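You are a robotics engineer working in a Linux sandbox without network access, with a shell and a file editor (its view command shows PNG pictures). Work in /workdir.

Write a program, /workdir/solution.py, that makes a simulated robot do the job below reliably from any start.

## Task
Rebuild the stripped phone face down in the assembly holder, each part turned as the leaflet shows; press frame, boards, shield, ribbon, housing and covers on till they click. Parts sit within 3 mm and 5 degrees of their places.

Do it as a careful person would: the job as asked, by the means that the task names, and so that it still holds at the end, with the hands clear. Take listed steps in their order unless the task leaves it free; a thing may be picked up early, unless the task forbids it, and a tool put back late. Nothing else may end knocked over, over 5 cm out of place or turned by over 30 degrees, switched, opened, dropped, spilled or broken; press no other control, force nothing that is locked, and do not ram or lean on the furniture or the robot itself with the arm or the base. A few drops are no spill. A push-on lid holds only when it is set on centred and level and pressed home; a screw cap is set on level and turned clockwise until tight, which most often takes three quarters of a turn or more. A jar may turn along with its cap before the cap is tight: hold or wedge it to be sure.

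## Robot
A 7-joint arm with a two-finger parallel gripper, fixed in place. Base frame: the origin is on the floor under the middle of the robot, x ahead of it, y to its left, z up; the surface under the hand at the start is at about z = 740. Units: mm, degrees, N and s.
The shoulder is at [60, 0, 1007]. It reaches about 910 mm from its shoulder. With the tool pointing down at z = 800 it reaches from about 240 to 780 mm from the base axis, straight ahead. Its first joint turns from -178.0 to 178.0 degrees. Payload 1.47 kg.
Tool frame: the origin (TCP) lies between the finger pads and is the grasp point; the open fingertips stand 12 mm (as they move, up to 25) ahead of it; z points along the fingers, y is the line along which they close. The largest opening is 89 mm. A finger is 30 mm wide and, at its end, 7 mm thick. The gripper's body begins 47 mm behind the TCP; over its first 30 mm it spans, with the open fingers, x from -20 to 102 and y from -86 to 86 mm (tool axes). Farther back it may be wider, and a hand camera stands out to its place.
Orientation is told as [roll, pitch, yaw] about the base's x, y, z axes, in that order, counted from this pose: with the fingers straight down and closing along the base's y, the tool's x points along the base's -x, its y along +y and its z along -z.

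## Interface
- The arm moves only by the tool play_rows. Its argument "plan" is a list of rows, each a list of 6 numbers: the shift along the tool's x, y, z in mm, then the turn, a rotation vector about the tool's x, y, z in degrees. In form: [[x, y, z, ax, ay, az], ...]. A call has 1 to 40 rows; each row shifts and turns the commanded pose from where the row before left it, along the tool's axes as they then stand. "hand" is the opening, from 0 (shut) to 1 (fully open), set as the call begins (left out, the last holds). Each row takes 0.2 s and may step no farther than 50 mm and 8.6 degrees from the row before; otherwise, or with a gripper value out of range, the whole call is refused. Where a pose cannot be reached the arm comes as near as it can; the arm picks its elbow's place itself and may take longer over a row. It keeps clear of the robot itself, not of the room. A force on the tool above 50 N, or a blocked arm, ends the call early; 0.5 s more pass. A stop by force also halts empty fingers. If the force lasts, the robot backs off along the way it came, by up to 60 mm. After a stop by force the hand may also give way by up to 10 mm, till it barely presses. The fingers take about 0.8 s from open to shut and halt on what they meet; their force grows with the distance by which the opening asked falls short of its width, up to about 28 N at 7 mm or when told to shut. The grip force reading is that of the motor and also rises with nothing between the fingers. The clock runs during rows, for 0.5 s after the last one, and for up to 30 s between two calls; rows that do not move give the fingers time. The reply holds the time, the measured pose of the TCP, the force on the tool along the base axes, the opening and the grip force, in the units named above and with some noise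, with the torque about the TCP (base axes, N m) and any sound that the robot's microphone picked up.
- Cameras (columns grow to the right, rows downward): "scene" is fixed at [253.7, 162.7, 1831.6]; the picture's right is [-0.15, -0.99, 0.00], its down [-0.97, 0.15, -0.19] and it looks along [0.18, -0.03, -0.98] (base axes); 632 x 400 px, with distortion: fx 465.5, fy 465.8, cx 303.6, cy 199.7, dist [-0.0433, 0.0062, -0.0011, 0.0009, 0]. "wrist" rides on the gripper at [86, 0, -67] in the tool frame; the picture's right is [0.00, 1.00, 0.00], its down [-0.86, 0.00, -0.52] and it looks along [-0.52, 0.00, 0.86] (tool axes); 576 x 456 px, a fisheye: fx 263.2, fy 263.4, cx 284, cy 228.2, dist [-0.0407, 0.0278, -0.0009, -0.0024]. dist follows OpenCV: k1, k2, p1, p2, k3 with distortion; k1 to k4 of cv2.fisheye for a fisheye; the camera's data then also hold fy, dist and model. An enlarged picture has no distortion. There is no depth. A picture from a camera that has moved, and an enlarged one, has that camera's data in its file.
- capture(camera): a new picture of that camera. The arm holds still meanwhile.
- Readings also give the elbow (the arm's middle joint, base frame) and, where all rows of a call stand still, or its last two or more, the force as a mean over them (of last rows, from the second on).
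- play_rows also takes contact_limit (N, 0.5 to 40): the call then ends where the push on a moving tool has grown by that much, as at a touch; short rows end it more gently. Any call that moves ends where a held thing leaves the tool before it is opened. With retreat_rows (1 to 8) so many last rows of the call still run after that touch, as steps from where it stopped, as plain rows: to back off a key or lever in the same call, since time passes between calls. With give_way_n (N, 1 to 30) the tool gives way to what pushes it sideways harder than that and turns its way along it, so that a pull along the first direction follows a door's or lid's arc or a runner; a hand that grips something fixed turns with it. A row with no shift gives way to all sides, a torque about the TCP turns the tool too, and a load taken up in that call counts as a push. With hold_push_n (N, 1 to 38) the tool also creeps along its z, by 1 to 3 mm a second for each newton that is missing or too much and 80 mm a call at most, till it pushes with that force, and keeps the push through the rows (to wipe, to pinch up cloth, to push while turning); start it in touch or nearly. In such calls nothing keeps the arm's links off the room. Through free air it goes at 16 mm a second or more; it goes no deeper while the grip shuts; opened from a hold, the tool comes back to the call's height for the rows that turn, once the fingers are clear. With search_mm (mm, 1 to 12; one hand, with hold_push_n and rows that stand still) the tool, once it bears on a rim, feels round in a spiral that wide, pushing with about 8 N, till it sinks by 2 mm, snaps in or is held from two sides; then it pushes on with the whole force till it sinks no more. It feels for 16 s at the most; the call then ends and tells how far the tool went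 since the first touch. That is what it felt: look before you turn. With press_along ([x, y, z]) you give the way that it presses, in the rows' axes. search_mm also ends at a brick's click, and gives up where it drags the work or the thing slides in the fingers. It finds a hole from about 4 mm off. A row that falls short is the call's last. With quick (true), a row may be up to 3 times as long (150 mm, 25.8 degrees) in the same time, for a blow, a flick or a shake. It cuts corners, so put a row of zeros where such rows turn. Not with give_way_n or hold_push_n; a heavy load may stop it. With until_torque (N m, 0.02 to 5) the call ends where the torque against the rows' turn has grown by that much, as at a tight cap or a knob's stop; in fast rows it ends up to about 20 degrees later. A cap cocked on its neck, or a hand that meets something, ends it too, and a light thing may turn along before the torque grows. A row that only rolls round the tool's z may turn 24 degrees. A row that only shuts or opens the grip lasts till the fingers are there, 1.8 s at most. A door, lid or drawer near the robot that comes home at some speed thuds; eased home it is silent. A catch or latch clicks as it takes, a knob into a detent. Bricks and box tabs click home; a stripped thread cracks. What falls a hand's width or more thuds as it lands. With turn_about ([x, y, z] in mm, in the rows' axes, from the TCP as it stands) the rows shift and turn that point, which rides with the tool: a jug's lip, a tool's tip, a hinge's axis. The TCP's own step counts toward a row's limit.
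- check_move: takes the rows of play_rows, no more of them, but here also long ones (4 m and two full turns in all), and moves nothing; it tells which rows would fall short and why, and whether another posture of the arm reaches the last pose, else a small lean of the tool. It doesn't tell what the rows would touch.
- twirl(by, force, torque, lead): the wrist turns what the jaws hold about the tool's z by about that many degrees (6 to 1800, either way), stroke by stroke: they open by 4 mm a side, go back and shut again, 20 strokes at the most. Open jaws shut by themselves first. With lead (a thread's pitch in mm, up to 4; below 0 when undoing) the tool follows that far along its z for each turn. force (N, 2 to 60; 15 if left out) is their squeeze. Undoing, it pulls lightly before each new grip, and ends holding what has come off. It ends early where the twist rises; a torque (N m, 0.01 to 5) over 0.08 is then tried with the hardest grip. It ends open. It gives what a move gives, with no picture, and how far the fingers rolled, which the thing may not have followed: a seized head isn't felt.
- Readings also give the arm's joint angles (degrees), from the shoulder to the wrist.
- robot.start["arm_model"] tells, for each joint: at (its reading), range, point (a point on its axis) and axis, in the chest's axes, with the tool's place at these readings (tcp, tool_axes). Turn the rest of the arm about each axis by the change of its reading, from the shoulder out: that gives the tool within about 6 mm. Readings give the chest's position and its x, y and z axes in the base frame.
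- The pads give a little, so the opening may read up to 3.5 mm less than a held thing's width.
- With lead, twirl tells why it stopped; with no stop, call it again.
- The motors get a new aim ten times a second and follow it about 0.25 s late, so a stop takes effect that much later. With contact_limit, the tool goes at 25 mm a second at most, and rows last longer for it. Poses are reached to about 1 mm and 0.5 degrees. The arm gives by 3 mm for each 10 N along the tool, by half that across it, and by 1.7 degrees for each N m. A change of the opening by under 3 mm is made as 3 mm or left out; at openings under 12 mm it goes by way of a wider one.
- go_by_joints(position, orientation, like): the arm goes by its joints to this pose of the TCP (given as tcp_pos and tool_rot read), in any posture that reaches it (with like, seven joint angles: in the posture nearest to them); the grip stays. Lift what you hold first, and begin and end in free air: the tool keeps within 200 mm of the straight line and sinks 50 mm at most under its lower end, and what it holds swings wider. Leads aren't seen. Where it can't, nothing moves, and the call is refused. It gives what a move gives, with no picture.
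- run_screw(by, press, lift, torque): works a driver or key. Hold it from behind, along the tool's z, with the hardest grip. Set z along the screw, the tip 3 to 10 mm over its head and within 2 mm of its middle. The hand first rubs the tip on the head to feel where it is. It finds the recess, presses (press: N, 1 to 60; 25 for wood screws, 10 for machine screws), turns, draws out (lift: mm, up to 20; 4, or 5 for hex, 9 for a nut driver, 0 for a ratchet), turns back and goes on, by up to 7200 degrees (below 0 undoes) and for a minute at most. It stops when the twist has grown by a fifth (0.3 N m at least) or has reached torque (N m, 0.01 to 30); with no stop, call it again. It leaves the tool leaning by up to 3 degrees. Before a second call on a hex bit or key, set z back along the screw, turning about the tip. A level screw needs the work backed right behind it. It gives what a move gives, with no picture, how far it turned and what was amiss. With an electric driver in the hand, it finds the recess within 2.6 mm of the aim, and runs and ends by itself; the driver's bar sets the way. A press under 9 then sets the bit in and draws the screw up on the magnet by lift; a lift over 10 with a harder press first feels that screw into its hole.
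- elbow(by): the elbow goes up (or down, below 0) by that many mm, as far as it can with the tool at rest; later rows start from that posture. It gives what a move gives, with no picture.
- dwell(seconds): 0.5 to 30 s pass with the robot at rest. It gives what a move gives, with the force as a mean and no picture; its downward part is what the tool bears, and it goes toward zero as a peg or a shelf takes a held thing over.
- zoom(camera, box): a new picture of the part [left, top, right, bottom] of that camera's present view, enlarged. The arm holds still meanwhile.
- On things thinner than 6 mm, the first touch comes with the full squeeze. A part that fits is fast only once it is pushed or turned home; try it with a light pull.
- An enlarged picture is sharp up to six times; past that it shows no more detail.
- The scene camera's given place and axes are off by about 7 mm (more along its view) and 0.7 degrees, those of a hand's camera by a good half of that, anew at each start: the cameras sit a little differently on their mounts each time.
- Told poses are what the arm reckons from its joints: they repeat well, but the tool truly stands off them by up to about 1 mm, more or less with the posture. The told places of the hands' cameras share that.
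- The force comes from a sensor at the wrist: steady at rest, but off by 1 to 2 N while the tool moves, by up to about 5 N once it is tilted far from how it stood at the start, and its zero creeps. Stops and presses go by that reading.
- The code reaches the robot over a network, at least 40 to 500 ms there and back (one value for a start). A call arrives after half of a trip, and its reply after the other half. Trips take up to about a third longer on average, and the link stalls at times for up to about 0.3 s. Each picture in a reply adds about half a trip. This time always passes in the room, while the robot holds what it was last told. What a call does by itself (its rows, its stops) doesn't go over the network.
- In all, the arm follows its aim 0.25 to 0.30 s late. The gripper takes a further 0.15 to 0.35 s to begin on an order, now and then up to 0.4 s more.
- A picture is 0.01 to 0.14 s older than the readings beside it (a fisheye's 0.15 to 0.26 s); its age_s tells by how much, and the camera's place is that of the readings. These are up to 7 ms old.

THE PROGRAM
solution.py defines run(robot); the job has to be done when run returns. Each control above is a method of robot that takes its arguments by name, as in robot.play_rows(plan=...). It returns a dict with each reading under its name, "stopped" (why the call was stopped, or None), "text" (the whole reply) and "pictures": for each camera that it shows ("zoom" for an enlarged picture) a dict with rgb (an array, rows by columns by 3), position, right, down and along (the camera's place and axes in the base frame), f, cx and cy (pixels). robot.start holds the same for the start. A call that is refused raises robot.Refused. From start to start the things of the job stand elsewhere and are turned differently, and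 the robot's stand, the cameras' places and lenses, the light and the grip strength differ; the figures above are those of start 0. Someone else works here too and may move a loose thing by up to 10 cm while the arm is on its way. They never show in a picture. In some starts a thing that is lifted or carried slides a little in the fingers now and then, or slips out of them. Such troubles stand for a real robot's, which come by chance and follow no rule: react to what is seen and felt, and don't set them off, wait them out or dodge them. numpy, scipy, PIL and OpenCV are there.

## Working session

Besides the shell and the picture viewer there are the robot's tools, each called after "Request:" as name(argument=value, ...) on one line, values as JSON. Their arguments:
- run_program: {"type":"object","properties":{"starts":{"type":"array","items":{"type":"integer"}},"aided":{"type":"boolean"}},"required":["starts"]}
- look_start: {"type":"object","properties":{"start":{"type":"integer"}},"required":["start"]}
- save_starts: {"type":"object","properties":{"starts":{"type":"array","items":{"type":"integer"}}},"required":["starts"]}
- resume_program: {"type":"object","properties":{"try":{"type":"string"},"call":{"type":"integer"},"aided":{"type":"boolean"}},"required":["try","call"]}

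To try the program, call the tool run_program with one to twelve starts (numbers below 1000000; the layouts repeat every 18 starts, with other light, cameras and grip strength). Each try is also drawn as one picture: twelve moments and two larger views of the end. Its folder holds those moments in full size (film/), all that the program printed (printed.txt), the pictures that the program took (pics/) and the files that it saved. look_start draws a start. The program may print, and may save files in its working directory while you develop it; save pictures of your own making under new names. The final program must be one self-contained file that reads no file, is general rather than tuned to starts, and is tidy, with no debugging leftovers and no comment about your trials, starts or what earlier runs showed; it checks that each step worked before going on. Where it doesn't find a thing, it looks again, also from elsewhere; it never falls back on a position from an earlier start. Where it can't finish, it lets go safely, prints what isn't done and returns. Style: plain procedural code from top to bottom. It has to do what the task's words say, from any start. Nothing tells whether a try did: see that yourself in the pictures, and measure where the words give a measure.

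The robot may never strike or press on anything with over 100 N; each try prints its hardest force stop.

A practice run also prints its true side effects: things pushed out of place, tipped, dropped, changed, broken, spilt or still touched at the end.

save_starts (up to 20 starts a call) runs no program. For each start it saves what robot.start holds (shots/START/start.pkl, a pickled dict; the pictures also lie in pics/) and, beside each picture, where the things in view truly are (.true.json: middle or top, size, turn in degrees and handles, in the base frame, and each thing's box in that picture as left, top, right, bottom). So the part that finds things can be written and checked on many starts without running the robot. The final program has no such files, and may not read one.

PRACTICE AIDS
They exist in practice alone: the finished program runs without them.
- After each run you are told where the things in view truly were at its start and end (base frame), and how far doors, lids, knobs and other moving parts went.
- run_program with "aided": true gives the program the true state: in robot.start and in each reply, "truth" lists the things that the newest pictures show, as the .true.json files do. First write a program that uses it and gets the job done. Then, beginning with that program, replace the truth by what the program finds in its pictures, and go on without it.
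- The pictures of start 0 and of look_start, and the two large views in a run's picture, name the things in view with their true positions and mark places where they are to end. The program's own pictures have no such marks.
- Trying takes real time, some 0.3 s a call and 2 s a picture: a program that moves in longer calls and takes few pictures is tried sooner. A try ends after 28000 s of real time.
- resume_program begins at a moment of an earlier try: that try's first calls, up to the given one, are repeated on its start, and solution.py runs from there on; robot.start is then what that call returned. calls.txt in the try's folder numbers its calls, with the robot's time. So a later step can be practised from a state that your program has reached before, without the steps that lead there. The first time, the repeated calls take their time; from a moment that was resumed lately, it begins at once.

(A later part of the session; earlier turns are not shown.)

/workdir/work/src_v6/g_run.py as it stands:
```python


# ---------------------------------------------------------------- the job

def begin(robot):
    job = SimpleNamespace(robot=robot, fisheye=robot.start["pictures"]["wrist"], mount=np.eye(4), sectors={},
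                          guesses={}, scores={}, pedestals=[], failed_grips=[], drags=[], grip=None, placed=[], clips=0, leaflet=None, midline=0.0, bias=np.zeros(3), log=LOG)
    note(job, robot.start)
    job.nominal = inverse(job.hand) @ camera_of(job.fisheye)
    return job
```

```bash
cd /workdir; sed -n 1,420p src/f_handle.py
```

```text
# ---------------------------------------------------------------- getting about

def reachable(job, hand, opening=FULL_OPENING):
    """Whether the arm reaches a pose without flipping its wrist, and clear of the leaflet."""
    _, radius, twist = polar(hand)
    wrist = polar(hand @ pose(z=190))[1]
    return (min(radius, wrist) > 215 and wrist < 716 and radius - wrist < 0.3 * (wrist - 130) and abs(twist) < 150
            and clear_of_leaflet(job, hand, opening))


def low_points(hand):
    """The points on the gripper's body, its camera and the wrist that wouldn't clear the holder's pins."""
    points = apply(hand, np.vstack([corners(np.arange(-88, 89, 22), (-21, 103), (47, 77)),
                                    corners((-40, 0, 40), [-40], np.arange(110, 260, 20))]))
    return points[points[:, 2] < TABLE + 34]


def untangle(job):
    """Takes up the usual posture again, high over the table, where the arm has wound itself out of it."""
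    bearing, joints = polar(job.hand)[0], job.reply["joint angles"]
    if joints[5] < 5 or max(abs(joints[0] - bearing), abs(joints[2]), abs(joints[4])) > 75:
        move(job, raised(job.aim, 100))
        move(job, from_polar(bearing, 480, polar(job.aim)[2], TABLE + 330))
        take_posture(job, bearing)
        job.log("UNTANGLE", joints, job.reply["joint angles"])


def travel(job, target, **options):
    """Goes to the target by way of a height that clears the holder's pins, and round the leaflet."""
    if job.grip is None:
        untangle(job)
    height = max(TABLE + 68, min(job.aim[2, 3], target[2, 3]))
    start, end = (at_height(frame, max(frame[2, 3], height)) for frame in (job.aim, target))
    stops = [start, end]
    middle = (np.array(polar(start)) + polar(end)) / 2
    for inward in (40, 80, 120, 160):
        if all(clear_of_leaflet(job, frame) for a, b in zip(stops, stops[1:]) for frame in path(a, b, 20, 8)[1:-1]):
            break
        stops = [start, from_polar(middle[0], np.clip(middle[1] - inward, 260, 690), middle[2], height), end]
    stops = stops[int(start[2, 3] == job.aim[2, 3]):] + [target] * int(end[2, 3] != target[2, 3])
    if not move(job, *stops, rest=4, **options):
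        return False
    drift = inverse(job.aim) @ job.hand
    job.aim = job.aim @ nudge(np.r_[0.6 * drift[:3, 3], 0.3 * turn_of(drift)])
    return True


def rise(job, by):
    return move(job, raised(job.aim, by), step=6, rest=0)


def settle(job, target, point, tolerance):
    """Brings a point that rides with the hand onto its place, to a tolerance in x, y, z and yaw.

    The arm halts up to half a millimetre off and skips smaller steps, so it goes out and back
    along each axis that is off, and comes down afresh, till the readings agree.
    """
    tilt = inverse(level(target)) @ target
    for attempt in range(24):
        error = np.r_[apply(target, point) - apply(job.hand, point), wrap(yaw_of(target) - yaw_of(job.hand))]
        off = np.abs(error) > np.array(tolerance) * (1 + attempt / 20)
        if not off.any():
            break
        x, y, z, yaw = np.r_[job.aim[:3, 3], yaw_of(job.aim)] + off * error * np.where(np.abs(error) > 0.8, 1, 0.25)
        swing = 2.2 + attempt * 0.37 % 0.9
        dx, dy, _, turn = off * swing * (-1) ** attempt
        stops = [pose(x + dx, y + dy, z + swing, yaw + turn / 2), pose(x, y, z + swing, yaw), pose(x, y, z, yaw)]
        if not move(job, *[stop @ tilt for stop in stops], rest=0):
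            return False
    job.log("settle", attempt, error)
    return True


def set_opening(job, opening):
    return move(job, rest=5, opening=opening)


# ---------------------------------------------------------------- room for the fingers

def seat_of(job, stage):
    return job.phone @ stage.seat


def loose_parts(job, name):
    """The other parts that are still to be fitted, with their likeliest poses."""
    return [(other.part, job.guesses[other.part.name][0]) for other in STAGES
            if other.part.name != name and other not in job.placed and job.guesses.get(other.part.name)]


def obstacles(job, stage):
    """The things, with their poses, that the fingers have to miss when they handle a part."""
    fitted = [(other.part, seat_of(job, other)) for other in job.placed]
    return [(HOLDER, job.holder)] + fitted + job.pedestals + loose_parts(job, stage.part.name)


def map_ground(job, thing, frame):
    """Notes where the table is bare round a part that lies on it. Anywhere else a rest may stand."""
    plane = at_height(level(frame), TABLE + REST_HEIGHT / 2)
    job.ground = plane, np.zeros((2 * GROUND_REACH + 1,) * 2, bool)
    if frame[2, 3] - skew(thing, frame) - thing.size[2] < TABLE + REST_HEIGHT - 1.5:
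        bare, seen = np.any([table_map(job, [view], plane, GROUND_REACH, 1) for view in job.views], 0)
        bare = np.where(seen, bare, table_map(job, overviews(job), plane, GROUND_REACH, 1)[0])
        cells = np.moveaxis(np.indices(bare.shape)[::-1], 0, 2) - GROUND_REACH
        own = depth_inside(thing.outlines[0], cells) > -1.5 - 0.6 * thing.size[2]
        job.ground = plane, cv2.medianBlur((bare | own).astype(np.uint8), 5) > 0


def heights(job, things, points):
    """The height of the tallest thing at each point."""
    plane, bare = job.ground
    columns, rows, _ = np.clip(apply(inverse(plane), points) + GROUND_REACH + 0.5, 0, 2 * GROUND_REACH).astype(int).T
    tallest = TABLE + REST_HEIGHT * ~bare[rows, columns]
    for thing, frame in things:
        if np.linalg.norm(points[:, :2] - frame[:2, 3], axis=1).min() < np.linalg.norm(thing.size[:2]) / 2:
            local, height = apply(inverse(level(frame)), points), np.full(len(points), -np.inf)
            for outline in thing.outlines + thing.studs:
                height[depth_inside(outline, local) > 0] = outline.z if outline.colour else -np.inf
            tallest = np.maximum(tallest, frame[2, 3] + height)
    return tallest


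def footprint(tips, width, opening, length=32):
    """Points under the fingertips, as they move between width and opening."""
    across = np.arange(width / 2 - 0.2, opening / 2 + 8, 0.7)
    return apply(tips, corners(np.r_[-across, across], np.linspace(-length / 2, length / 2, 27), [0]))


def room_under(job, things, tips, width, opening):
    """How far the fingertips can sink from a pose before they, or the knuckles beside them, meet something."""
    knuckles = footprint(tips @ pose(z=KNUCKLE_HEIGHT), width + 14, opening + 20, 26)
    points = np.vstack([footprint(tips, width, opening), knuckles])
    return (points[:, 2] - heights(job, things, points)).min()


def release_opening(width):
    return max(width + 3.5, 12.2)


def stances(length):
    """Ways to stand the fingers along a part: their shift and lean, and what speaks against each.

    Leaning a little, their corner bites on a thin part. Leaning more, the hand reaches farther.
    """
    limit, edge = max(14, length // 2 - 18), length // 2 - 3
    return ([(shift, 0, 0.06 * abs(shift) + 0.6 * max(0, abs(shift) - limit + 6))
             for shift in np.arange(-limit, limit + 1)]
            + [(12.5 + spot, 12, 12 + 0.15 * abs(spot)) for spot in np.arange(-edge, edge + 1, 2)]
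            + [(13, lean, lean) for lean in (20, 35, 45)])


def grips(job, stage, seen):
    """The ways to take a part that was seen at this pose, the best first.

    Each has the fingertips' pose in the part's frame and the width between them, and tells whether
    the part can be set onto its seat in that grip. The squeeze rights a small part that is tilted.
    """
    thing, things, seat = stage.part, obstacles(job, stage), seat_of(job, stage)
    frame = level(seen) if is_small(thing) else seen
    options = []
    for turn in (0, 180, 90, 270):
        width, length = thing.size[:2][::1 if turn % 180 == 0 else -1]
        slope = abs((inverse(frame) @ seen @ pose(yaw=turn))[2, 1])
        for shift, lean, cost in stances(length) if width < 75 else ():
            tips = pose(yaw=turn) @ pose(0, shift - 15, pitch=lean) @ pose(0, 15)
            depth = min(stage.depth, room_under(job, things, frame @ tips, width, width + 7) - 0.3)
            tips = raised(tips, -depth)
            hand = tips @ pose(z=lead(width))
            if (depth < (min(2.2, thing.size[2] - 1.5) if lean else 2.2) or len(low_points(frame @ hand))
                    or not reachable(job, frame @ hand, width + 7)):
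                continue
            lift = 0.5 - room_under(job, things, seat @ tips, width, release_opening(width))
            direct = lean < 15 and lift < 8.5 and reachable(job, seat @ hand)
            failures = sum(8 + 22 * (apart(failed.frame @ failed.tips, frame @ tips) < 8)
                           for failed in job.failed_grips if failed.lean == lean)
            cost += ((max(lift, 0) if direct else 20) + 2 * (stage.depth - depth) + (0, 1, 2, 1)[turn // 90]
                     + 40 * slope + failures)
            options.append(SimpleNamespace(frame=frame, tips=tips, width=width, depth=depth, lean=lean, lift=lift,
                                           direct=direct, cost=cost))
    return sorted(options, key=lambda option: option.cost)


# ---------------------------------------------------------------- looking at a part

def look_at(job, thing, frame, margin):
    half = thing.size[:2] / 2 + margin
    return look(job, apply(frame, corners((-half[0], half[0]), (-half[1], half[1]), [0])))


def view_from(job, thing, frame, margin, height, twists):
    """A picture of a thing from over it, at the first twist of the hand that will do, or None."""
    bearing, radius, _ = polar(frame)
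    foot = from_polar(bearing, max(radius, 245), 0, max(frame[2, 3], TABLE + 16))
    foot = foot @ pose(pitch=np.clip((radius - 690) / 4, 0, 35))
    for higher in (0, 40, 80):
        for twist in twists:
            hand = foot @ pose(z=height + higher, yaw=twist)
            if reachable(job, hand) and travel(job, hand, opening=FULL_OPENING):
                return look_at(job, thing, frame, margin)
    return None


def upright(job, thing, frame):
    """Of the poses in which a part looks the same, the one that is turned most like the phone."""
    turn = yaw_of(frame) - yaw_of(job.phone)
    return frame @ pose(yaw=wrap(turn, thing.period) - turn)


def is_small(thing):
    return thing.size.max() < 20


def shows_marks(job, views, thing, frame):
    """Whether the marks on a part's top show, as they don't where it lies upside down."""
    marks = thing.outlines[1:]
    return not marks or refine(job, views, marks, frame, (0.3, 0.3, 0.3, 0.2, 0.2, 0.5), 0.4)[1] > 0.42


def spot_widely(job, view, thing, guess, reach, swing):
    """The best match (score, pose) near a guess, or a clearly better one at another turn or height."""
    best = spot(job, view, thing, guess, reach, swing)
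    for dz, turn in ((0, 180), (9, swing), (-9, swing), (18, swing), (27, swing)):
        if best[0] < 0.45 and TABLE - 4 < guess[2, 3] + dz - thing.size[2] < TABLE + 37:
            match = spot(job, view, thing, raised(guess, dz), reach, turn)
            best = match if match[0] > best[0] + 0.08 else best
    return best


def sight(job, thing, guess, reach, swing):
    """Measures a part near a guess from two sides, with a third where glare spoils one.

    Returns its pose, or None where it isn't there.
    """
    guess = upright(job, thing, guess)
    twist = np.clip(polar(guess)[2], -80, 80)
    side = -1 if twist > 0 else 1
    stands, views, frames, best = [(65, (70, -70, 110)), (50, (0, -30, -60)), (55, (-45, 35))], [], [], 0.0
    while len(views) < 2:
        if len(views) + len(stands) < 2:
            return None
        height, turns = stands.pop(0)
        view = view_from(job, thing, guess, max(reach, 19), height, twist + side * np.array(turns))
        if view is None:
            continue
        score, frame = (spot if views else spot_widely)(job, view, thing, level(guess), reach, swing)
        job.log("spot", thing.name, score, frame)
        if score > 0.1:
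            views.append(view)
            frames.append(frame)
            guess, reach, swing, best = frame.copy(), min(reach, 14), min(swing, 10), max(best, score)
    guess[:3, 3] = crossing(job, views, frames)
    frames = [spot(job, view, thing, guess, 1.8, 3)[1] for view in views]
    guess = frames[1]
    guess[:3, 3] = crossing(job, views, frames)
    frame, share = measure(job, views, thing, guess)
    best = max(best, spot(job, views[1], thing, frame, 1.8, 3)[0])
    job.log("sight", thing.name, best, share, frame, views=views, frame=frame, thing=thing)
    within_other = any(covers(other, place, frame[:3, 3]) and frame[2, 3] - thing.size[2] < place[2, 3] - 2.5
                       for other, place in loose_parts(job, thing.name) if area(other) > 2 * area(thing))
    least_score, least_share = (0.33, 0.64) if is_small(thing) else (0.2, np.clip(1 - best, 0.5, 0.68))
    if best < least_score or share < least_share or within_other or not shows_marks(job, views, thing, frame):
        return None
    job.views = views
    map_ground(job, thing, frame)
    return upright(job, thing, frame)


def see_held(job, stage, held, spread):
    """Measures how a part sits in the hand, which may differ from held by spread (mm along y and z).

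    Returns its pose in the hand's frame, or None.
    """
    thing = stage.part
    view = look_at(job, thing, job.hand @ held, 7)
    eye = (inverse(view.hand) @ camera_pose(job, view))[:3, 3]
    ray = (inverse(view.hand) @ spot(job, view, thing, view.hand @ held, 5, 2)[1])[:3, 3] - eye
    fixed, found = 1 + np.argmin(spread), held.copy()
    found[:3, 3] = eye + ray * (held[fixed, 3] - eye[fixed]) / ray[fixed]
    if abs(found[0, 3] - held[0, 3]) > 2:
        found[0, 3] = held[0, 3]
    along = np.abs(held[:3, :3].T @ np.r_[1, spread])
    fits = [refine(job, [view], thing.outlines, view.hand @ start, (*along, 1.5, 1.5, 0.3)) for start in (held, found)]
    frame, share = max(fits, key=lambda fit: fit[1])
    job.log("held", thing.name, fits[0][1], fits[1][1], inverse(view.hand) @ frame, views=[view], frame=frame, thing=thing)
    return inverse(view.hand) @ frame if share > 0.5 else None


def find_phone(job, stage, views, place):
    """Where the phone lies in these pictures, by the thing on which a part (now at place) is aligned."""
    stack = [(HOLDER, pose(z=-PAD_HEIGHT))] + [(other.part, other.seat) for other in job.placed]
    first = [thing.name for thing, _ in stack].index(stage.on.name)
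    views = [altered(view, free=view.free.copy()) for view in views]
    for thing, frame in [(thing, job.phone @ seat) for thing, seat in stack[first + 1:]] + [(stage.part, place)]:
        half = thing.size[:2] / 2 + 0.9
        for view in views:
            blot(job, view, frame, (-half[0], half[0]), (-half[1], half[1]), (-thing.size[2], 0.3))
    guess, spread = job.phone @ stack[first][1], (1, 1, 0.02, 0.02, 0.02, 0.3)
    fits = [refine(job, views, stage.on.outlines, guess @ pose(*start), spread)
            for start in corners((0, -1.2, 1.2), (0, -1.2, 1.2), [0])]
    frame, share = max(fits, key=lambda fit: fit[1] - 0.02 * apart(fit[0], guess))
    job.log("base", stage.on.name, fits[0][1], share, inverse(guess) @ frame)
    return frame @ inverse(stack[first][1]) if share > 0.4 else job.phone


def inspect(job, stage, frame):
    """Measures a part near its seat anew, also with each of the last pictures lined up with the phone."""
    job.phone = find_phone(job, stage, job.views, frame)
    lined_up = [altered(view, told=job.phone @ inverse(find_phone(job, stage, [view], frame)) @ view.told)
                for view in job.views]
    plain, closer = (measure(job, views, stage.part, frame) for views in (job.views, lined_up))
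    job.log("inspect", plain[1], inverse(seat_of(job, stage)) @ plain[0], closer[1], inverse(seat_of(job, stage)) @ closer[0])
    return upright(job, stage.part, (closer if closer[1] > plain[1] - 0.03 else plain)[0])


# ---------------------------------------------------------------- handling a part

def reach_down(job, hand, grip):
    """Lowers the open fingers round a part, for a thin one till they touch down. Returns whether they got there."""
    tips = (hand @ pose(z=-lead(grip.width)))[2, 3]
    if not travel(job, raised(hand, max(8 + grip.depth, TABLE + 34 - tips)), opening=grip.width + 7):
        return False
    if grip.depth < 3:
        move(job, raised(hand, 6), step=6, rest=2, contact_limit=3.0)
        touch(job, raised(hand, -3), 3.0)
        job.log("PINCH", job.hand[2, 3] - hand[2, 3], grip.depth)
        return job.hand[2, 3] < hand[2, 3] + grip.depth + 2
    stop = touch(job, hand, 2.0, 3.0)
    short = 0.0 if stop is None else max(0.0, stop + 0.5 - hand[2, 3])
    if short: job.log("SHORT", short, grip.depth)
    if grip.depth - short < 2.0:
        return grip.lean > 0 and grip.depth - short > 0
    return settle(job, raised(hand, short), (0, 0, -lead(grip.width)), (0.7, 0.9, 0.25, 9))


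def pick(job, stage, grip):
    """Takes a part by its sides. Returns its pose in the hand's frame, or None."""
    job.log("grip", grip.tips, grip.direct, grip.cost)
    frame = grip.frame
    hand = frame @ grip.tips @ pose(-job.midline, 0, lead(grip.width))
    if reach_down(job, hand, grip):
        set_opening(job, max(grip.width - 12, 0))
        job.log("gripped", job.opening, job.reply["finger_force"], job.reply["ft_force"])
        held = inverse(at_height(hand, job.hand[2, 3])) @ frame if is_holding(job, grip) else None
        if held is not None and grip.direct:
            held = see_held(job, stage, held, (3, 0.05))
        if held is not None:
            job.grip = grip
            on_pedestal = abs(frame[2, 3] - stage.part.size[2] - TABLE - PEDESTAL_HEIGHT) < 1.5
            if is_small(stage.part) and on_pedestal and not lies_on_something(job, stage, frame):
                job.pedestals.append((stage.part, at_height(frame, TABLE + PEDESTAL_HEIGHT)))
            return held
        set_opening(job, grip.width + 7)
    job.log("NOPICK", job.reply["stopped"])
    job.failed_grips.append(grip)
    rise(job, 15)
    return None


def is_holding(job, grip):
    return grip.width - 4.5 < job.opening < grip.width + 2.5


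def let_go(job):
    set_opening(job, release_opening(job.grip.width))
    job.grip = None
    rise(job, 18)


def carry(job, stage, held, target):
    """Takes the held part to a pose of the hand. Where it slips out, notes where to look for it."""
    if move(job, raised(job.aim, 8), step=4, rest=0) and travel(job, target, step=35):
        return True
    job.guesses[stage.part.name] = [at_height(level(job.hand @ held), TABLE + 12)]
    move(job, rest=5)
    job.log("LOST", stage.part.name, job.hand, job.opening)
    if is_holding(job, job.grip):
        raise Trouble(f"the arm was stopped while it carried the {stage.part.name}")
    job.grip = None
    return False


def hand_at_seat(job, stage, held):
    lean = pose(pitch=job.grip.lean)
    return level(seat_of(job, stage)) @ inverse(level(lean @ held)) @ lean


def place(job, stage, held):
    """Sets the held part onto its seat and lets go."""
    between_pins = stage.on is HOLDER
    if not carry(job, stage, held, raised(hand_at_seat(job, stage, held) @ pose(0, 0 if between_pins else -14), 24)):
        return
    seen = see_held(job, stage, held, (0.05, 3))
    if seen is not None:
        if abs(seen[2, 3] - held[2, 3]) > 0.5: job.log("SLID", stage.part.name, inverse(held) @ seen)
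        held, job.midline = seen, seen[0, 3]
    view = look_at(job, stage.part, seat_of(job, stage), 30 if between_pins else 22)
    job.phone = find_phone(job, stage, [view], view.hand @ held)
    seat = level(seat_of(job, stage))
    deeper = held[2, 3] + lead(job.grip.width) - inverse(job.grip.tips)[2, 3]
    lift = max(job.grip.lift + deeper, 1.5 if stage.press else 0.4)
    over = raised(hand_at_seat(job, stage, held), lift)
    entry = max(3, 15 - lift) if between_pins else 3
    slack = 0.3 if between_pins else 0.15
    if (move(job, raised(over, entry + 8), raised(over, entry), rest=0)
            and settle(job, raised(over, entry), held[:3, 3], (slack, slack, 0.3, 12 / stage.part.size[1]))):
        touch(job, raised(job.aim, -entry), 2.0, 2.0)
    job.log("down", bool(job.reply["stopped"]), inverse(seat) @ job.hand @ held, job.reply["ft_force"])
    let_go(job)
    job.guesses[stage.part.name] = [seat]


def free_spot(job, thing, hand):
    """A pose for a part on the bare table near the holder that the hand, placed like this to it, can reach."""
    half, scale = 560, 0.25
    plane = at_height(level(job.holder), TABLE)
    bare, _ = table_map(job, overviews(job), plane, half, scale)
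    room = cv2.distanceTransform(np.pad(bare, 1).astype(np.uint8), cv2.DIST_L2, 5)[1:-1, 1:-1] / scale
    radius = np.linalg.norm(thing.size[:2]) / 2
    rows, columns = np.nonzero(room > radius + 9)
```

```bash
cd /workdir; sed -n 420,780p src/f_handle.py; cat src/g_run.py
```

```text
    rows, columns = np.nonzero(room > radius + 9)
    x, y = columns / scale - half, rows / scale - half
    low = low_points(pose(z=TABLE + thing.size[2]) @ hand)

    def body_is_clear(place):
        points = apply(place, low)
        cells = np.clip((apply(inverse(plane), points)[:, 1::-1] + half) * scale, 0, len(room) - 1).astype(int)
        return not any(table_margin(job, point) > 10 for point in points[room[tuple(cells.T)] < 4])

    for index in np.argsort(np.hypot(x, y) - 20 * np.minimum(room[rows, columns] - radius, 35)):
        place = plane @ pose(x[index], y[index], thing.size[2])
        if (280 < polar(place)[1] < 660 and all(apart(place, other) > 45 for _, other in loose_parts(job, thing.name))
                and all(reachable(job, place @ pose(z=20, yaw=turn)) for turn in (-70, 0, 70))):
            for turn in (0, 90, -90, 180):
                if reachable(job, place @ pose(yaw=turn) @ hand) and body_is_clear(place @ pose(yaw=turn)):
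                    return place @ pose(yaw=turn)
    raise Trouble("there is no room on the table")


def set_aside(job, stage, held, lean=0.0):
    """Puts the held part down on the table. Let go with a lean, it tips onto its back."""
    hand = inverse(held) @ pose(0, -15, -lead(job.grip.width), pitch=lean) @ pose(0, 15, lead(job.grip.width))
    target = free_spot(job, stage.part, hand)
    if carry(job, stage, held, raised(target @ inverse(held), 30)):
        move(job, raised(target @ hand, 30), raised(target @ hand, 8), step=10)
        touch(job, raised(target @ hand, -8))
        job.log("aside", stage.part.name, target, job.hand @ held)
        let_go(job)
        job.guesses[stage.part.name] = [target]


def shut_hand(job, tips):
    """A pose of the hand, either way round, that has its shut fingertips at this pose, or None."""
    hands = [tips @ pose(yaw=turn) @ pose(-job.midline, 0, lead(0)) for turn in (0, 180)]
    return next((hand for hand in hands if reachable(job, hand, 0)), None)


def lower_onto(job, tips):
    """Sets the shut fingertips onto what lies at this pose. Returns whether they met it."""
    hand = shut_hand(job, tips)
    if hand is None or not travel(job, raised(hand, max(8, TABLE + 34 - tips[2, 3])), opening=0):
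        return False
    return touch(job, raised(hand, -7)) is not None


def lift_off(job):
    """Leaves a push upward, and takes up the commanded pose where the push has left it."""
    move(job, raised(job.aim, 30), step=6, rest=4)
    job.aim = job.hand.copy()


def drag(job, tips, start, end):
    """Drags a part from one pose to another, under the shut fingertips."""
    if lower_onto(job, tips):
        job.log("touched", job.hand[2, 3] - lead(job.opening) - tips[2, 3])
        move(job, at_height(level(end), start[2, 3]) @ inverse(level(start)) @ job.aim,
             step=1.0, turn=2.0, rest=0, hold_push_n=3.0)
        job.log("dragged", job.hand[2, 3] - lead(job.opening) - tips[2, 3], job.reply["ft_force"])
    lift_off(job)


def drag_clear(job, stage, frame):
    """Drags a part out of a tight place, if it can to where the fingers can take it."""
    thing, things, options = stage.part, obstacles(job, stage), []
    top, foot = frame[2, 3] + skew(thing, frame), frame[2, 3] - skew(thing, frame) - thing.size[2]
    body = apply(frame, corners(*[np.linspace(-half, half, 7) for half in thing.size[:2] / 2], [0]))
    for distance in (8, 12, 16, 22, 35, 55, 90):
        for heading in range(0, 360, 15):
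            way = pose(*frame[:2, 3], top, yaw_of(job.holder) + heading)
            shift = pose(*way[:2, 1] * distance)
            fingers = heights(job, things, apply(way, corners(np.arange(-7.5, 8), np.arange(-2, distance + 29), [0])))
            knuckles = corners(np.arange(-18, 19), np.arange(26), [0])
            hindered = knuckles[heights(job, things, apply(way, knuckles)) > top + KNUCKLE_HEIGHT, 1].max(initial=0)
            ground = heights(job, things, np.vstack([body + way[:3, 1] * far for far in np.arange(distance, 2, -3)]))
            tried = sum(np.allclose(other[:2, :2], way[:2, :2], atol=0.5) for other in job.drags)
            cost = (hindered + 0.3 * abs(distance - 16) + 40 * max(0, fingers.max() - top + 1) + 20 * tried
                    + 150 * np.mean(ground > foot + 2.5))
            if shut_hand(job, way @ pose(0, 13)) is not None:
                options.append((cost, way, at_height(shift @ level(frame), ground[:len(body)].max() + thing.size[2])))
    if not options:
        raise Trouble(f"the {thing.name} lies out of reach")
    options.sort(key=lambda option: option[0])
    roomy = (option for option in options[:40] if option[0] < options[0][0] + 40
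             and any(grip.depth > min(4, thing.size[2] - 1) for grip in grips(job, stage, option[2])))
    _, way, target = next(roomy, options[0])
    job.log("drag?", _, options[0][0], inverse(job.holder) @ way, inverse(job.holder) @ target)
    job.drags.append(way)
    drag(job, way @ pose(0, 13), frame, target)
    job.guesses[thing.name] = [target]


def clips_due(job, stage):
    return sum(bool(other.press) for other in job.placed + [stage])


def press(job, stage, frame):
    """Pushes a part home with the shut fingers, harder by steps till it snaps.

    The arm gives outward under a load, so the push is aimed a little toward the shoulder.
    """
    for x, y in stage.press:
        if job.clips < clips_due(job, stage) and lower_onto(job, level(frame) @ pose(x, y)):
            bearing = np.radians(polar(job.hand)[0])
            way = (job.aim @ HAND_TO_TOOL)[:3, :3].T @ [-0.32 * np.cos(bearing), -0.32 * np.sin(bearing), -0.95]
            for force in (14, 17, 21, 27, 38):
                move(job, rest=9, hold_push_n=force, press_along=way.tolist())
                job.log("press", force, job.reply.get("heard"), inverse(seat_of(job, stage)) @ job.hand @ pose(z=-lead(0)), job.reply["ft_force"])
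                if "snap" in (job.reply.get("heard") or ""):
                    break
            lift_off(job)


# ---------------------------------------------------------------- parts that are astray

def way_up(job, thing, frame, turn):
    """Of a block's two poses, the one in which the part's top faces along y, or None."""
    ways, scores = (level(frame), level(frame) @ pose(yaw=180)), []
    for way in ways:
        face = way @ pose(0, thing.size[2] / 2, -thing.size[1 - turn // 90] / 2, pitch=-90) @ pose(yaw=turn)
        view = view_from(job, thing, face, 6, 25, polar(way)[2] + np.array([0, 35, -35]))
        scores.append(spot(job, view, thing, face, 1.8, 3)[0] if view else 0.0)
        if view: job.log("face", scores[-1], way, views=[view], frame=face, thing=thing)
        if scores[-1] > 0.4:
            return way
    return ways[np.argmax(scores)] if max(scores) > max(0.25, 2 * min(scores)) else None


def blocks_of(thing):
    """The plain blocks as which a part shows on its sides (with the turn of its top) and upside down."""
    (width, length, height), body = thing.size, thing.outlines[0]
    sides = [((width, height, length), 0), ((length, height, width), 90)][:1 if width == length else 2]
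    back = part(thing.name, body.colour, (max(width, length), min(width, length), height), body.radius, 180, [])
    return [(part(thing.name, body.colour, size, 0.3, 180, []), turn)
            for size, turn in sides if size[2] < 3 * height] + [(back, None)]


def is_loose(job, stage, block, frame):
    """Whether a block stands on what is known to be there, rather than being a piece of it."""
    ground = heights(job, obstacles(job, stage), apply(frame, corners((-1, 1), (-1, 1), [0]))).min()
    return frame[2, 3] - block.size[2] > ground - 2.6


def turn_up(job, stage, near):
    """Looks for a small part that lies on its side or upside down, and takes a step toward righting it.

    near is a picture of the place where it was last seen, or None. Returns whether it was found.
    """
    thing, found = stage.part, []
    for block, turn in blocks_of(thing):
        z = TABLE + 4 + block.size[2]
        matches = candidates(job, block, z, 2)
        if near is not None:
            close = search(job, [near], block, at_height(near.plane, z), 125, 180, search_scale(block), 3)
            matches += [(1.5 * score, guess) for score, guess in close if over_table(job, guess)]
        found += [(score, guess, block, turn) for score, guess in matches if score > 0.3]
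    for score, guess, block, turn in sorted(found, key=lambda match: -match[0])[:8]:
        job.log("side?", turn, score, guess)
        frame = sight(job, block, guess, 22, 25)
        if frame is None or not is_loose(job, stage, block, frame):
            continue
        if turn is None:
            job.guesses[thing.name] = [frame @ pose(yaw=90 * (thing.size[0] < thing.size[1]))]
            if shows_marks(job, job.views, thing, job.guesses[thing.name][0]):
                return True
        else:
            frame = way_up(job, thing, frame, turn)
        if frame is not None:
            job.guesses[thing.name] = [frame]
            tip_over(job, altered(stage, part=block), frame, turn is None)
            return True
    return False


def tip_over(job, stage, frame, either_way):
    """Takes a block at the fingers' far corner and lets it go leaning, or else moves it into the open."""
    options = grips(job, stage, frame)
    if not options:
        return drag_clear(job, stage, frame)
    corner = [grip for grip in options if grip.lean == 0 and grip.depth > min(5, stage.part.size[2] - 1)
              and grip.tips[1, 1] * grip.tips[1, 3] > 12.5 and (either_way or grip.tips[1, 1] > 0)]
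    grip = corner[0] if corner else options[0]
    grip.direct = False
    held = pick(job, stage, grip)
    if held is not None:
        topples = np.degrees(np.arctan2(*stage.part.size[1:]))
        set_aside(job, stage, held, np.clip(topples + 10, 55, 74) if corner else 0.0)


def look_near(job, thing, last):
    """Looks for a part round the place where it was last seen. Returns the picture, or None."""
    plane = at_height(level(last), TABLE + 5 + thing.size[2])
    view = view_from(job, thing, plane, 125, 190, (0, 70, -70, 110, -110))
    if view is not None:
        view.plane = plane
        hide_leaflet(job, [view])
        list_guesses(job, thing, search(job, [view], thing, plane, 125, 180, search_scale(thing), 3))
    return view


def check_guesses(job, thing):
    """The pose of a part at the first of its likely places that bears a close look, or None."""
    for guess in job.guesses[thing.name]:
        frame = sight(job, thing, guess, 22, 25)
        if frame is not None:
            job.guesses[thing.name] = [frame]
            return frame
    return None


def locate(job, stage):
    """Finds a part, right way up, where it was last seen or near there, or else looks over the table anew."""
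    thing, offsets, at_hand = stage.part, [8, 24, 16, 0], False
    for _ in range(12):
        last, near = job.guesses[thing.name][:1], None
        frame = check_guesses(job, thing)
        if frame is None and last:
            near = look_near(job, thing, last[0])
            frame = check_guesses(job, thing)
        if frame is None and not at_hand:
            if not offsets:
                break
            look_round(job, [thing], offsets.pop(0))
            frame = check_guesses(job, thing)
        if frame is not None:
            return frame
        job.guesses[thing.name] = []
        at_hand = is_small(thing) and turn_up(job, stage, near)
    raise Trouble(f"the {thing.name} wasn't found")


def lies_on_something(job, stage, frame):
    things = [(HOLDER, job.holder)] + loose_parts(job, stage.part.name)
    return any(covers(thing, place, frame[:3, 3], 3) for thing, place in things if area(thing) > area(stage.part))


def shift(job, stage, frame, to_seat):
    """Takes a part to its seat, or else to a spot on the table where it is easier to grip."""
    options = grips(job, stage, frame)
    if not options:
        return drag_clear(job, stage, frame)
    held = pick(job, stage, options[0])
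    if held is not None and to_seat and options[0].direct:
        place(job, stage, held)
    elif held is not None:
        set_aside(job, stage, held)


def clear_strays(job):
    """Takes small parts that lie on the holder or on other parts out of the way."""
    for stage in STAGES:
        name = stage.part.name
        if is_small(stage.part) and (job.scores[name] < 0.3 or lies_on_something(job, stage, job.guesses[name][0])):
            for _ in range(6):
                frame = locate(job, stage)
                job.log("stray", name, frame, inverse(job.holder) @ frame, lies_on_something(job, stage, frame))
                if not lies_on_something(job, stage, frame):
                    break
                shift(job, stage, frame, False)
            else:
                raise Trouble(f"the {name} couldn't be taken out of the way")


# ---------------------------------------------------------------- fitting a part

def skew(thing, frame):
    """How much higher a part's highest corner lies than its middle."""
    return np.abs(frame[2, :2]) @ thing.size[:2] / 2


def is_tilted(thing, frame):
    return skew(thing, frame) > 0.6 or frame[2, 2] < np.cos(np.radians(4.5))


def prod(job, stage, frame):
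    """Pushes a part that rides on its pocket's rim toward its low side, with the corner of the leaning fingers.

    Returns whether there was room for that.
    """
    thing, things, seat = stage.part, obstacles(job, stage), seat_of(job, stage)
    uphill = pose(*frame[:3, 3], np.degrees(np.arctan2(frame[0, 2], -frame[1, 2])))
    edge = np.abs(uphill[:3, 1] @ frame[:3, :2]) @ thing.size[:2] / 2
    needed = (frame @ pose(z=-thing.size[2]) - seat)[:3, 3] @ uphill[:3, 1]
    options = []
    for aside in (0, -2, 2, -4, 4):
        start, end = (uphill @ pose(aside, edge + y, 0, pitch=20) @ pose(0, 15) for y in (4.5, 0.5 - max(needed, 1)))
        depth = min(3.0, *(room_under(job, things, tips, 0, 0) - 0.3 for tips in (start, end)))
        hands = [shut_hand(job, raised(tips, -depth)) for tips in (start, end)]
        if depth + skew(thing, frame) > 1.5 and all(hand is not None for hand in hands):
            options.append((0.1 * abs(aside) - depth, hands))
    job.log("prod", edge, needed, [o[0] for o in options])
    if not options:
        return False
    start, end = min(options, key=lambda option: option[0])[1]
    if travel(job, raised(start, 18), opening=0):
        touch(job, start, 2.0, 3.0)
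        job.log("prod down", inverse(start) @ job.hand, bool(job.reply["stopped"]))
        touch(job, at_height(end, job.aim[2, 3]), 3.0, 1.0)
        job.log("prod end", inverse(end) @ job.hand, bool(job.reply["stopped"]), job.reply["ft_force"])
    lift_off(job)
    return True


def coax(job, stage, frame):
    """Slides a part that has just missed its seat onto it; one that is tilted, by its high edge toward its low side."""
    thing, seat, things = stage.part, seat_of(job, stage), obstacles(job, stage)
    way, anchor = seat[:2, 3] - (frame @ pose(z=-thing.size[2]))[:2, 3], level(frame)
    if is_tilted(thing, frame):
        downhill = frame[:2, 2] / np.linalg.norm(frame[:2, 2])
        way, anchor = way + 1.5 * downhill, pose(*-5 * downhill) @ anchor
    way *= 1 + 0.6 / max(np.linalg.norm(way), 0.3)

    def cost(tips):
        low = at_height(tips, seat[2, 3] + 0.5)
        room = min(room_under(job, things, place, 0, 0) for place in (low, pose(*way) @ low))
        return max(0.5 - room, 0) + 0.05 * apart(tips, anchor) + 50 * (shut_hand(job, tips) is None)

    tips = min((anchor @ pose(yaw=turn) @ pose(x, y)
                for turn in (0, 90) for x in (0, -3, 3) for y in range(-10, 11, 2)), key=cost)
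    job.log("coax", way, inverse(level(frame)) @ tips, cost(tips))
    drag(job, tips, frame, pose(*(frame[:2, 3] + way), 0, yaw_of(seat)))


def install(job, stage):
    """Brings a part onto its seat and presses it home, with a look after each step."""
    name, presses = stage.part.name, 0
    job.failed_grips, job.drags = [], []
    for attempt in range(10):
        frame = locate(job, stage)
        if apart(frame, seat_of(job, stage)) < 6:
            frame = inspect(job, stage, frame)
        off = inverse(seat_of(job, stage)) @ frame
        distance, turn, proud = np.hypot(*off[:2, 3]), abs(yaw_of(off)), off[2, 3]
        if distance < 6: job.log("placed", name, attempt, off, job.clips - clips_due(job, stage), TRUTH(job, stage))
        flat = skew(stage.part, off) < 1.6 if stage.press else not is_tilted(stage.part, off)
        in_line = distance < 1.2 and turn < 4 and flat
        loose = stage.press and job.clips < clips_due(job, stage) and presses < 3
        if in_line and not loose and proud < (2.0 if stage.press else 1.2):
            break
        if in_line and loose and proud < 3:
            press(job, stage, frame)
            presses += 1
        elif distance < 5 and turn < 20 and not (attempt == 4 and grips(job, stage, frame)):
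            on_rim = is_small(stage.part) and is_tilted(stage.part, off)
            if not (on_rim and attempt % 3 < 2 and prod(job, stage, frame)):
                coax(job, stage, frame)
        else:
            shift(job, stage, frame, True)
    else:
        raise Trouble(f"the {name} couldn't be seated")
    if job.clips < clips_due(job, stage):
        print(f"The {name} lies flush, but no click was heard.")
        job.log("NOTE no click")
    if stage.part is FRAME:
        job.phone = frame @ inverse(stage.seat)
    job.clips = clips_due(job, stage)
    job.placed.append(stage)


# ---------------------------------------------------------------- the job

def begin(robot):
    """What is known as the job begins."""
    job = SimpleNamespace(robot=robot, fisheye=robot.start["pictures"]["wrist"], mount=np.eye(4), bias=np.zeros(3),
                          midline=0.0, sectors={}, leaflet=None, guesses={}, scores={}, pedestals=[],
                          failed_grips=[], drags=[], grip=None, placed=[], clips=0)
    job.log = LOG
    note(job, robot.start)
    job.aim = job.hand.copy()
    job.nominal = inverse(job.hand) @ camera_of(job.fisheye)
    return job


def withdraw(job):
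    """Sets down whatever is still held, and takes the open hand up and clear."""
    if job.grip is not None:
        touch(job, at_height(job.aim, TABLE), 2.0, 4.0)
        let_go(job)
    move(job, raised(job.aim, max(0, TABLE + 220 - job.aim[2, 3])), step=25)
    set_opening(job, FULL_OPENING)


def run(robot):
    job = begin(robot)
    try:
        survey(job)
        clear_strays(job)
        for stage in STAGES:
            install(job, stage)
    except Exception as trouble:
        missing = ", ".join(stage.part.name for stage in STAGES if stage not in job.placed)
        print(f"Stopped, as {trouble}. Not fitted: {missing}.")
        job.log("FAIL", traceback.format_exc()[-400:].replace("\n", " "))
    else:
        print("The phone is rebuilt.")
    withdraw(job)
```

```bash
cd /workdir; cat src/a_head.py src/a_math.py src/c_geo.py; cat work/t_log.py work/t_first.py work/t_go.py work/mk.sh work/ed.py
```

```text
"""Rebuilds the stripped phone in the assembly holder, part by part, as the leaflet shows.

Poses are 4 x 4 matrices in the base frame (mm, degrees). A part's frame lies in the middle of its
top face, with y toward the phone's top end. The hand's frame lies at the TCP, with x along the
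line on which the fingers close, y toward the wrist camera and z up.
"""
from types import SimpleNamespace

import cv2
import numpy as np
from scipy.spatial.transform import Rotation

TABLE = 740.0
SHOULDER = np.array([60.0, 0.0])
TOOL_DOWN = np.diag([-1.0, 1.0, -1.0])
HAND_TO_TOOL = np.array([[0, 1, 0, 0], [1, 0, 0, 0], [0, 0, -1, 0], [0, 0, 0, 1.0]])
FULL_OPENING = 89.0
# How far the fingertips stand ahead of the TCP at each opening.
LEAD = np.array([(0, 24.6), (5.6, 25.0), (11.9, 25.4), (19.9, 25.55), (30.4, 25.1), (45.5, 23.8),
                 (60.9, 21.5), (72.8, 18.5), (89.2, 12.6)])
KNUCKLE_HEIGHT = 8.5
PAD_HEIGHT = 8.0
REST_HEIGHT = 5.4
PEDESTAL_HEIGHT = 13.0
GROUND_REACH = 130


class Trouble(Exception):
    """A step can't be finished."""


# ---------------------------------------------------------------- geometry

def altered(thing, **changes):
    return SimpleNamespace(**{**vars(thing), **changes})


def pose(x=0.0, y=0.0, z=0.0, yaw=0.0, pitch=0.0, roll=0.0):
    out = np.eye(4)
    out[:3, :3] = Rotation.from_euler("xyz", [pitch, roll, yaw], degrees=True).as_matrix()
    out[:3, 3] = x, y, z
    return out


def nudge(six):
    """The pose of a small shift (mm) and turn (rotation vector, radians)."""
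    out = np.eye(4)
    out[:3, :3] = Rotation.from_rotvec(six[3:]).as_matrix()
    out[:3, 3] = six[:3]
    return out


def turn_of(frame):
    return Rotation.from_matrix(frame[:3, :3]).as_rotvec()


def inverse(frame):
    return np.linalg.inv(frame)


def apply(frame, points):
    return np.asarray(points, float) @ frame[:3, :3].T + frame[:3, 3]


def wrap(angle, period=360.0):
    return (angle + period / 2) % period - period / 2


def yaw_of(frame):
    return np.degrees(np.arctan2(frame[1, 0], frame[0, 0]))


def level(frame):
    return pose(*frame[:3, 3], yaw_of(frame))


def at_height(frame, z):
    out = frame.copy()
    out[2, 3] = z
    return out


def raised(frame, by):
    return at_height(frame, frame[2, 3] + by)


def apart(a, b):
    """The level distance between two poses."""
    return float(np.linalg.norm(a[:2, 3] - b[:2, 3]))


def corners(xs, ys, zs):
    return np.array([(x, y, z) for x in xs for y in ys for z in zs], float)


def polar(frame):
    """Bearing and distance from the shoulder, and the hand's twist from camera outward."""
    dx, dy = frame[:2, 3] - SHOULDER
    bearing = np.degrees(np.arctan2(dy, dx))
    return bearing, np.hypot(dx, dy), wrap(yaw_of(frame) + 90 - bearing)


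def from_polar(bearing, radius, twist, z):
    x, y = SHOULDER + radius * np.array([np.cos(np.radians(bearing)), np.sin(np.radians(bearing))])
    return pose(x, y, z, bearing + twist - 90)


def lead(opening):
    return float(np.interp(opening, LEAD[:, 0], LEAD[:, 1]))


# ---------------------------------------------------------------- the arm

def listen(job, reply):
    """Counts the clips that hold: each snaps as it takes, and pops where it is levered open again."""
    sounds = reply.get("heard") or ""
    job.clips += sounds.count("snap") - sounds.count("pop")
    return reply


def note(job, reply):
    """Keeps the readings of a reply."""
    tool = np.eye(4)
    tool[:3, :3] = pose(0, 0, 0, *np.array(reply["tool_rot"])[[2, 0, 1]])[:3, :3] @ TOOL_DOWN
    tool[:3, 3] = reply["tcp_pos"] + job.bias
    job.hand = tool @ HAND_TO_TOOL
    job.opening = reply["opening"]
    job.reply = reply
    return listen(job, reply)


def path(start, end, step, turn):
    """Poses from start to end, round the shoulder and never through the wrist's end stop."""
    def numbers(frame):
        return np.r_[polar(frame), frame[2, 3], turn_of(inverse(level(frame)) @ frame)]

    a, b = numbers(start), numbers(end)
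    d = b - a
    length = np.linalg.norm([np.radians(d[0]) * max(a[1], b[1]), d[1], d[3]])
    angle = abs(d[0] + d[2]) + np.degrees(np.linalg.norm(d[4:]))
    count = int(np.ceil(max(length / step, angle / turn, 1e-3)))
    pace = np.ones(count) if count < 3 else np.r_[0.3, 0.7, np.ones(count - 1), 0.7, 0.3]
    stages = [a + d * share for share in np.cumsum(pace) / pace.sum()]
    return [from_polar(*s[:4]) @ nudge(np.r_[0, 0, 0, s[4:]]) for s in stages]


def rows_for(start, poses):
    """The rows that lead through the poses, in the tenths that the arm takes, and where each ends."""
    rows, ends = [], [start]
    for target in poses:
        step = HAND_TO_TOOL @ inverse(ends[-1]) @ target @ HAND_TO_TOOL
        shift, turn = step[:3, 3].round(1), np.degrees(turn_of(step)).round(1)
        rows.append(np.r_[shift, turn].tolist())
        ends.append(ends[-1] @ HAND_TO_TOOL @ nudge(np.r_[shift, np.radians(turn)]) @ HAND_TO_TOOL)
    return rows, ends


def stopping_point(job, ends):
    """Where along the rows the commanded pose was left by a stop."""
    points = [a @ nudge(share * np.r_[(inverse(a) @ b)[:3, 3], turn_of(inverse(a) @ b)])
              for a, b in zip(ends, ends[1:]) for share in np.linspace(0, 1, 11)]
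    nearest = min(points, key=lambda point: np.linalg.norm(point[:3] - job.hand[:3]))
    return nearest if "row's line" in job.reply["stopped"] else job.hand.copy()


def move(job, *targets, step=45.0, turn=8.0, rest=1, opening=None, **options):
    """Takes the hand through the targets. Returns False where it was stopped or fell short."""
    poses, last = [], job.aim
    for target in targets:
        poses += ([last] if poses else []) + path(last, target, step, turn)
        last = target
    poses += [last] * rest
    if opening is not None:
        options["hand"] = float(np.clip(opening / FULL_OPENING, 0, 1))
    for first in range(0, len(poses), 40):
        rows, ends = rows_for(job.aim, poses[first:first + 40])
        if note(job, job.robot.play_rows(plan=rows, **options))["stopped"]:
            job.aim = stopping_point(job, ends)
            return False
        job.aim = ends[-1]
    if np.linalg.norm(job.hand[:3, 3] - job.aim[:3, 3]) > 15:
        job.aim = job.hand.copy()
        return False
    return True


def touch(job, target, force=2.0, step=1.5):
    """Creeps toward the target till the hand meets something. Returns the height there, or None."""
    move(job, target, step=step, rest=0, contact_limit=force)
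    return job.hand[2, 3] if job.reply["stopped"] else None


def take_posture(job, bearing):
    """Goes by the joints to the posture with the elbow up and the wrist midway in its range."""
    tool = from_polar(bearing, 340, 0, TABLE + 330) @ HAND_TO_TOOL
    angles = Rotation.from_matrix(tool[:3, :3] @ TOOL_DOWN).as_euler("xyz", degrees=True)
    note(job, job.robot.go_by_joints(position=(tool[:3, 3] - job.bias).tolist(), orientation=angles.tolist(),
                                     like=[float(bearing), -28, 0, 122, 0, 86, 0]))
    job.aim = job.hand.copy()


# ---------------------------------------------------------------- pictures

def camera_of(picture):
    out = np.eye(4)
    axes = np.stack([picture["right"], picture["down"], picture["along"]], 1)
    out[:3, :3] = Rotation.from_matrix(axes).as_matrix()
    out[:3, 3] = picture["position"]
    return out


def camera_pose(job, view):
    return view.told @ job.mount


def project(job, view, points):
    local = apply(inverse(camera_pose(job, view)), points)
    return view.centre + view.f * local[..., :2] / np.maximum(local[..., 2:], 1.0)


def look(job, points):
    """An enlarged wrist picture that holds these points, or None where they are out of view."""
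    fisheye = job.fisheye
    local = apply(inverse(job.hand @ job.nominal @ job.mount), points)
    off_axis = np.maximum(np.linalg.norm(local[:, :2], axis=1), 1e-6)
    angle = np.arctan2(off_axis, local[:, 2])
    bent = angle * np.polyval(np.r_[fisheye["dist"][::-1], 1], angle ** 2)
    pixels = [fisheye["cx"], fisheye["cy"]] + fisheye["f"] * local[:, :2] * (bent / off_axis)[:, None]
    limit = np.array(fisheye["rgb"].shape[1::-1]) - 1
    low, high = np.clip(pixels.min(0), 0, limit), np.clip(pixels.max(0), 0, limit)
    if (high - low).min() < 4:
        return None
    half = np.maximum((high - low) / 2, [48, 36])
    middle = np.clip((high + low) / 2, half, limit - half)
    window = [int(round(v)) for v in np.r_[middle - half, middle + half]]
    picture = listen(job, job.robot.zoom(camera="wrist", box=window))["pictures"]["zoom"]
    view = SimpleNamespace(rgb=picture["rgb"], told=camera_of(picture), f=picture["f"],
                           centre=np.array([picture["cx"], picture["cy"]]), reading=job.hand.copy(),
                           opening=job.opening)
    view.hand = view.told @ inverse(job.nominal)
    blot_hand(job, view)
    return view


def match_readings(job, views):
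    """Finds the camera's told place on the hand, and the offset of the hand's readings from it."""
    slopes = np.vstack([np.c_[view.reading[:3, :2], np.eye(3)] for view in views])
    gaps = np.concatenate([view.hand[:3, 3] - view.reading[:3, 3] for view in views])
    shift, bias = np.split(np.linalg.lstsq(slopes, gaps, rcond=None)[0], [2])
    job.nominal[:2, 3] += shift
    job.bias += bias
    job.aim[:3, 3] += bias
    job.hand[:3, 3] += bias


import pickle, os, traceback, copy
np.set_printoptions(precision=2, suppress=True, linewidth=200)
_L = dict(job=None, n=0, calls=0, lines=[])
def _fmt(a):
    if isinstance(a, np.ndarray) and a.shape == (4, 4):
        r = np.degrees(turn_of(inverse(level(a)) @ a))
        return '(%.2f %.2f %.2f | %.2f | %.1f %.1f)' % (*a[:3, 3], yaw_of(a), r[0], r[1])
    if isinstance(a, (float, np.floating)): return '%.2f' % a
    return str(a)
def LOG(*a, views=None, frame=None, thing=None):
    job = _L['job']; tag = ''
    if views is not None:
        _L['n'] += 1; tag = ' #%d' % _L['n']
        pickle.dump(dict(views=[vars(v) for v in views], frame=frame, thing=thing.name, mount=job.mount, what=a[0]), open('v%03d.pkl' % _L['n'], 'wb'))
    with open('log.txt', 'a') as f: f.write('%4d %5.0f ' % (_L['calls'], job.reply['t']) + ' '.join(_fmt(x) for x in a) + tag + '\n')
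class Spy:
    def __init__(s, r): s.r = r; s.start = r.start; s.Refused = r.Refused
    def __getattr__(s, n):
        def f(**k):
            out = getattr(s.r, n)(**k); _L['calls'] += 1
            if out.get('truth'): _L['truth'] = list({t['name']: t for t in (_L.get('truth') or []) + out['truth']}.values())
            if 'tcp_pos' in out:
                job = _L['job']
                with open('moves.pkl', 'ab') as fh: pickle.dump((_L['calls'], n, k, getattr(job, 'aim', None), {a: b for a, b in out.items() if a not in ('pictures', 'truth')}), fh)
                extra = [l for l in out['text'].split('\n') if ':' not in l or l.split(':')[0] not in ('t', 'tcp_pos', 'tool_rot', 'ft_force', 'wrist_torque', 'opening', 'finger_force', 'joint angles', 'elbow', 'chest position', 'chest axes', "joints allow a turn about the tool's z of")]
                extra = [l for l in extra if l and 'changed by as much as was asked' not in l and 'mean' not in l and 'stops so far' not in l and 'heard: snap' != l]
                if extra: LOG('TEXT', extra)
            return out
        return f
def snapshot(job, name):
    d = {k: v for k, v in vars(job).items() if k not in ('robot', 'log', 'reply')}
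    d['placed'] = [s.part.name for s in d['placed']]
    if name != 'survey': d['sectors'] = {b: [] for b in d['sectors']}
    pickle.dump(d, open('job_%s.pkl' % name.replace(' ', '_'), 'wb'))
    LOG('SNAP', name)
_NAMES = {'screen': 'copper backed screen', 'frame': 'pocketed middle frame', 'large board': 'large teal circuit board', 'small board': 'small teal port board', 'gold camera': 'gold camera module', 'large camera': 'large camera module', 'ear speaker': 'red ear speaker', 'selfie camera': 'blue selfie camera', 'vibration motor': 'round vibration motor', 'loudspeaker': 'black loudspeaker', 'headphone jack': 'yellow headphone jack', 'battery': 'white pouch battery', 'shield': 'silver shield can', 'ribbon': 'orange ribbon link', 'housing': 'black inner housing', 'back plate': 'steel blue back plate', 'lens cover': 'twin lens cover'}
def TRUTH(job, stage):
    for t in _L.get('truth') or []:
        if t['name'] == _NAMES[stage.part.name]:
            return 'TRUE tilt %s z %s yaw %.1f at %s' % (t['tilt'], t['foot_top_z'], wrap(t['yaw'] - yaw_of(job.phone), stage.part.period), apply(inverse(job.holder), t['centre'])[:2].round())
    return ''
_begin, _survey, _strays, _install = begin, survey, clear_strays, install
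def begin(robot):
    job = _L['job'] = _begin(Spy(robot)); return job
def survey(job): _survey(job); snapshot(job, 'survey')
def clear_strays(job): _strays(job); snapshot(job, 'strays')
def install(job, stage): _install(job, stage); snapshot(job, stage.part.name)
def run(robot):
    job = restore(robot)
    try:
        for stage in STAGES:
            if stage not in job.placed:
                install(job, stage); snapshot(job, stage.part.name)
    except Exception:
        LOG(traceback.format_exc()[-600:])
#!/bin/bash
# usage: mk.sh [tail]   builds work/core.py, and solution.py = core + tail
cd /workdir; cat src/*.py > work/core.py
if [ -n "$1" ]; then cat work/core.py "$@" > solution.py; fi
import glob
def sub(a,b,n=1):
    hits=[f for f in sorted(glob.glob('/workdir/src/*.py')) if a in open(f).read()]
    assert len(hits)==1,(hits,a)
    s=open(hits[0]).read()
    assert n!=1 or s.count(a)==1,(s.count(a),a)
    open(hits[0],'w').write(s.replace(a,b))
def func(name,new):
    """replace a whole top-level function"""
    import re
    hits=[f for f in sorted(glob.glob('/workdir/src/*.py')) if re.search(r'^def %s\('%name,open(f).read(),re.M)]
    assert len(hits)==1,(hits,name)
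    s=open(hits[0]).read()
    i=re.search(r'^def %s\('%name,s,re.M).start()
    m=re.search(r'\n\n\n(?=\S)',s[i:])
    j=i+m.start() if m else len(s.rstrip('\n'))
    if new.strip(): s=s[:i]+new.strip('\n')+s[j:]
    else: s=s[:i-3]+s[j:]
    open(hits[0],'w').write(s)
```

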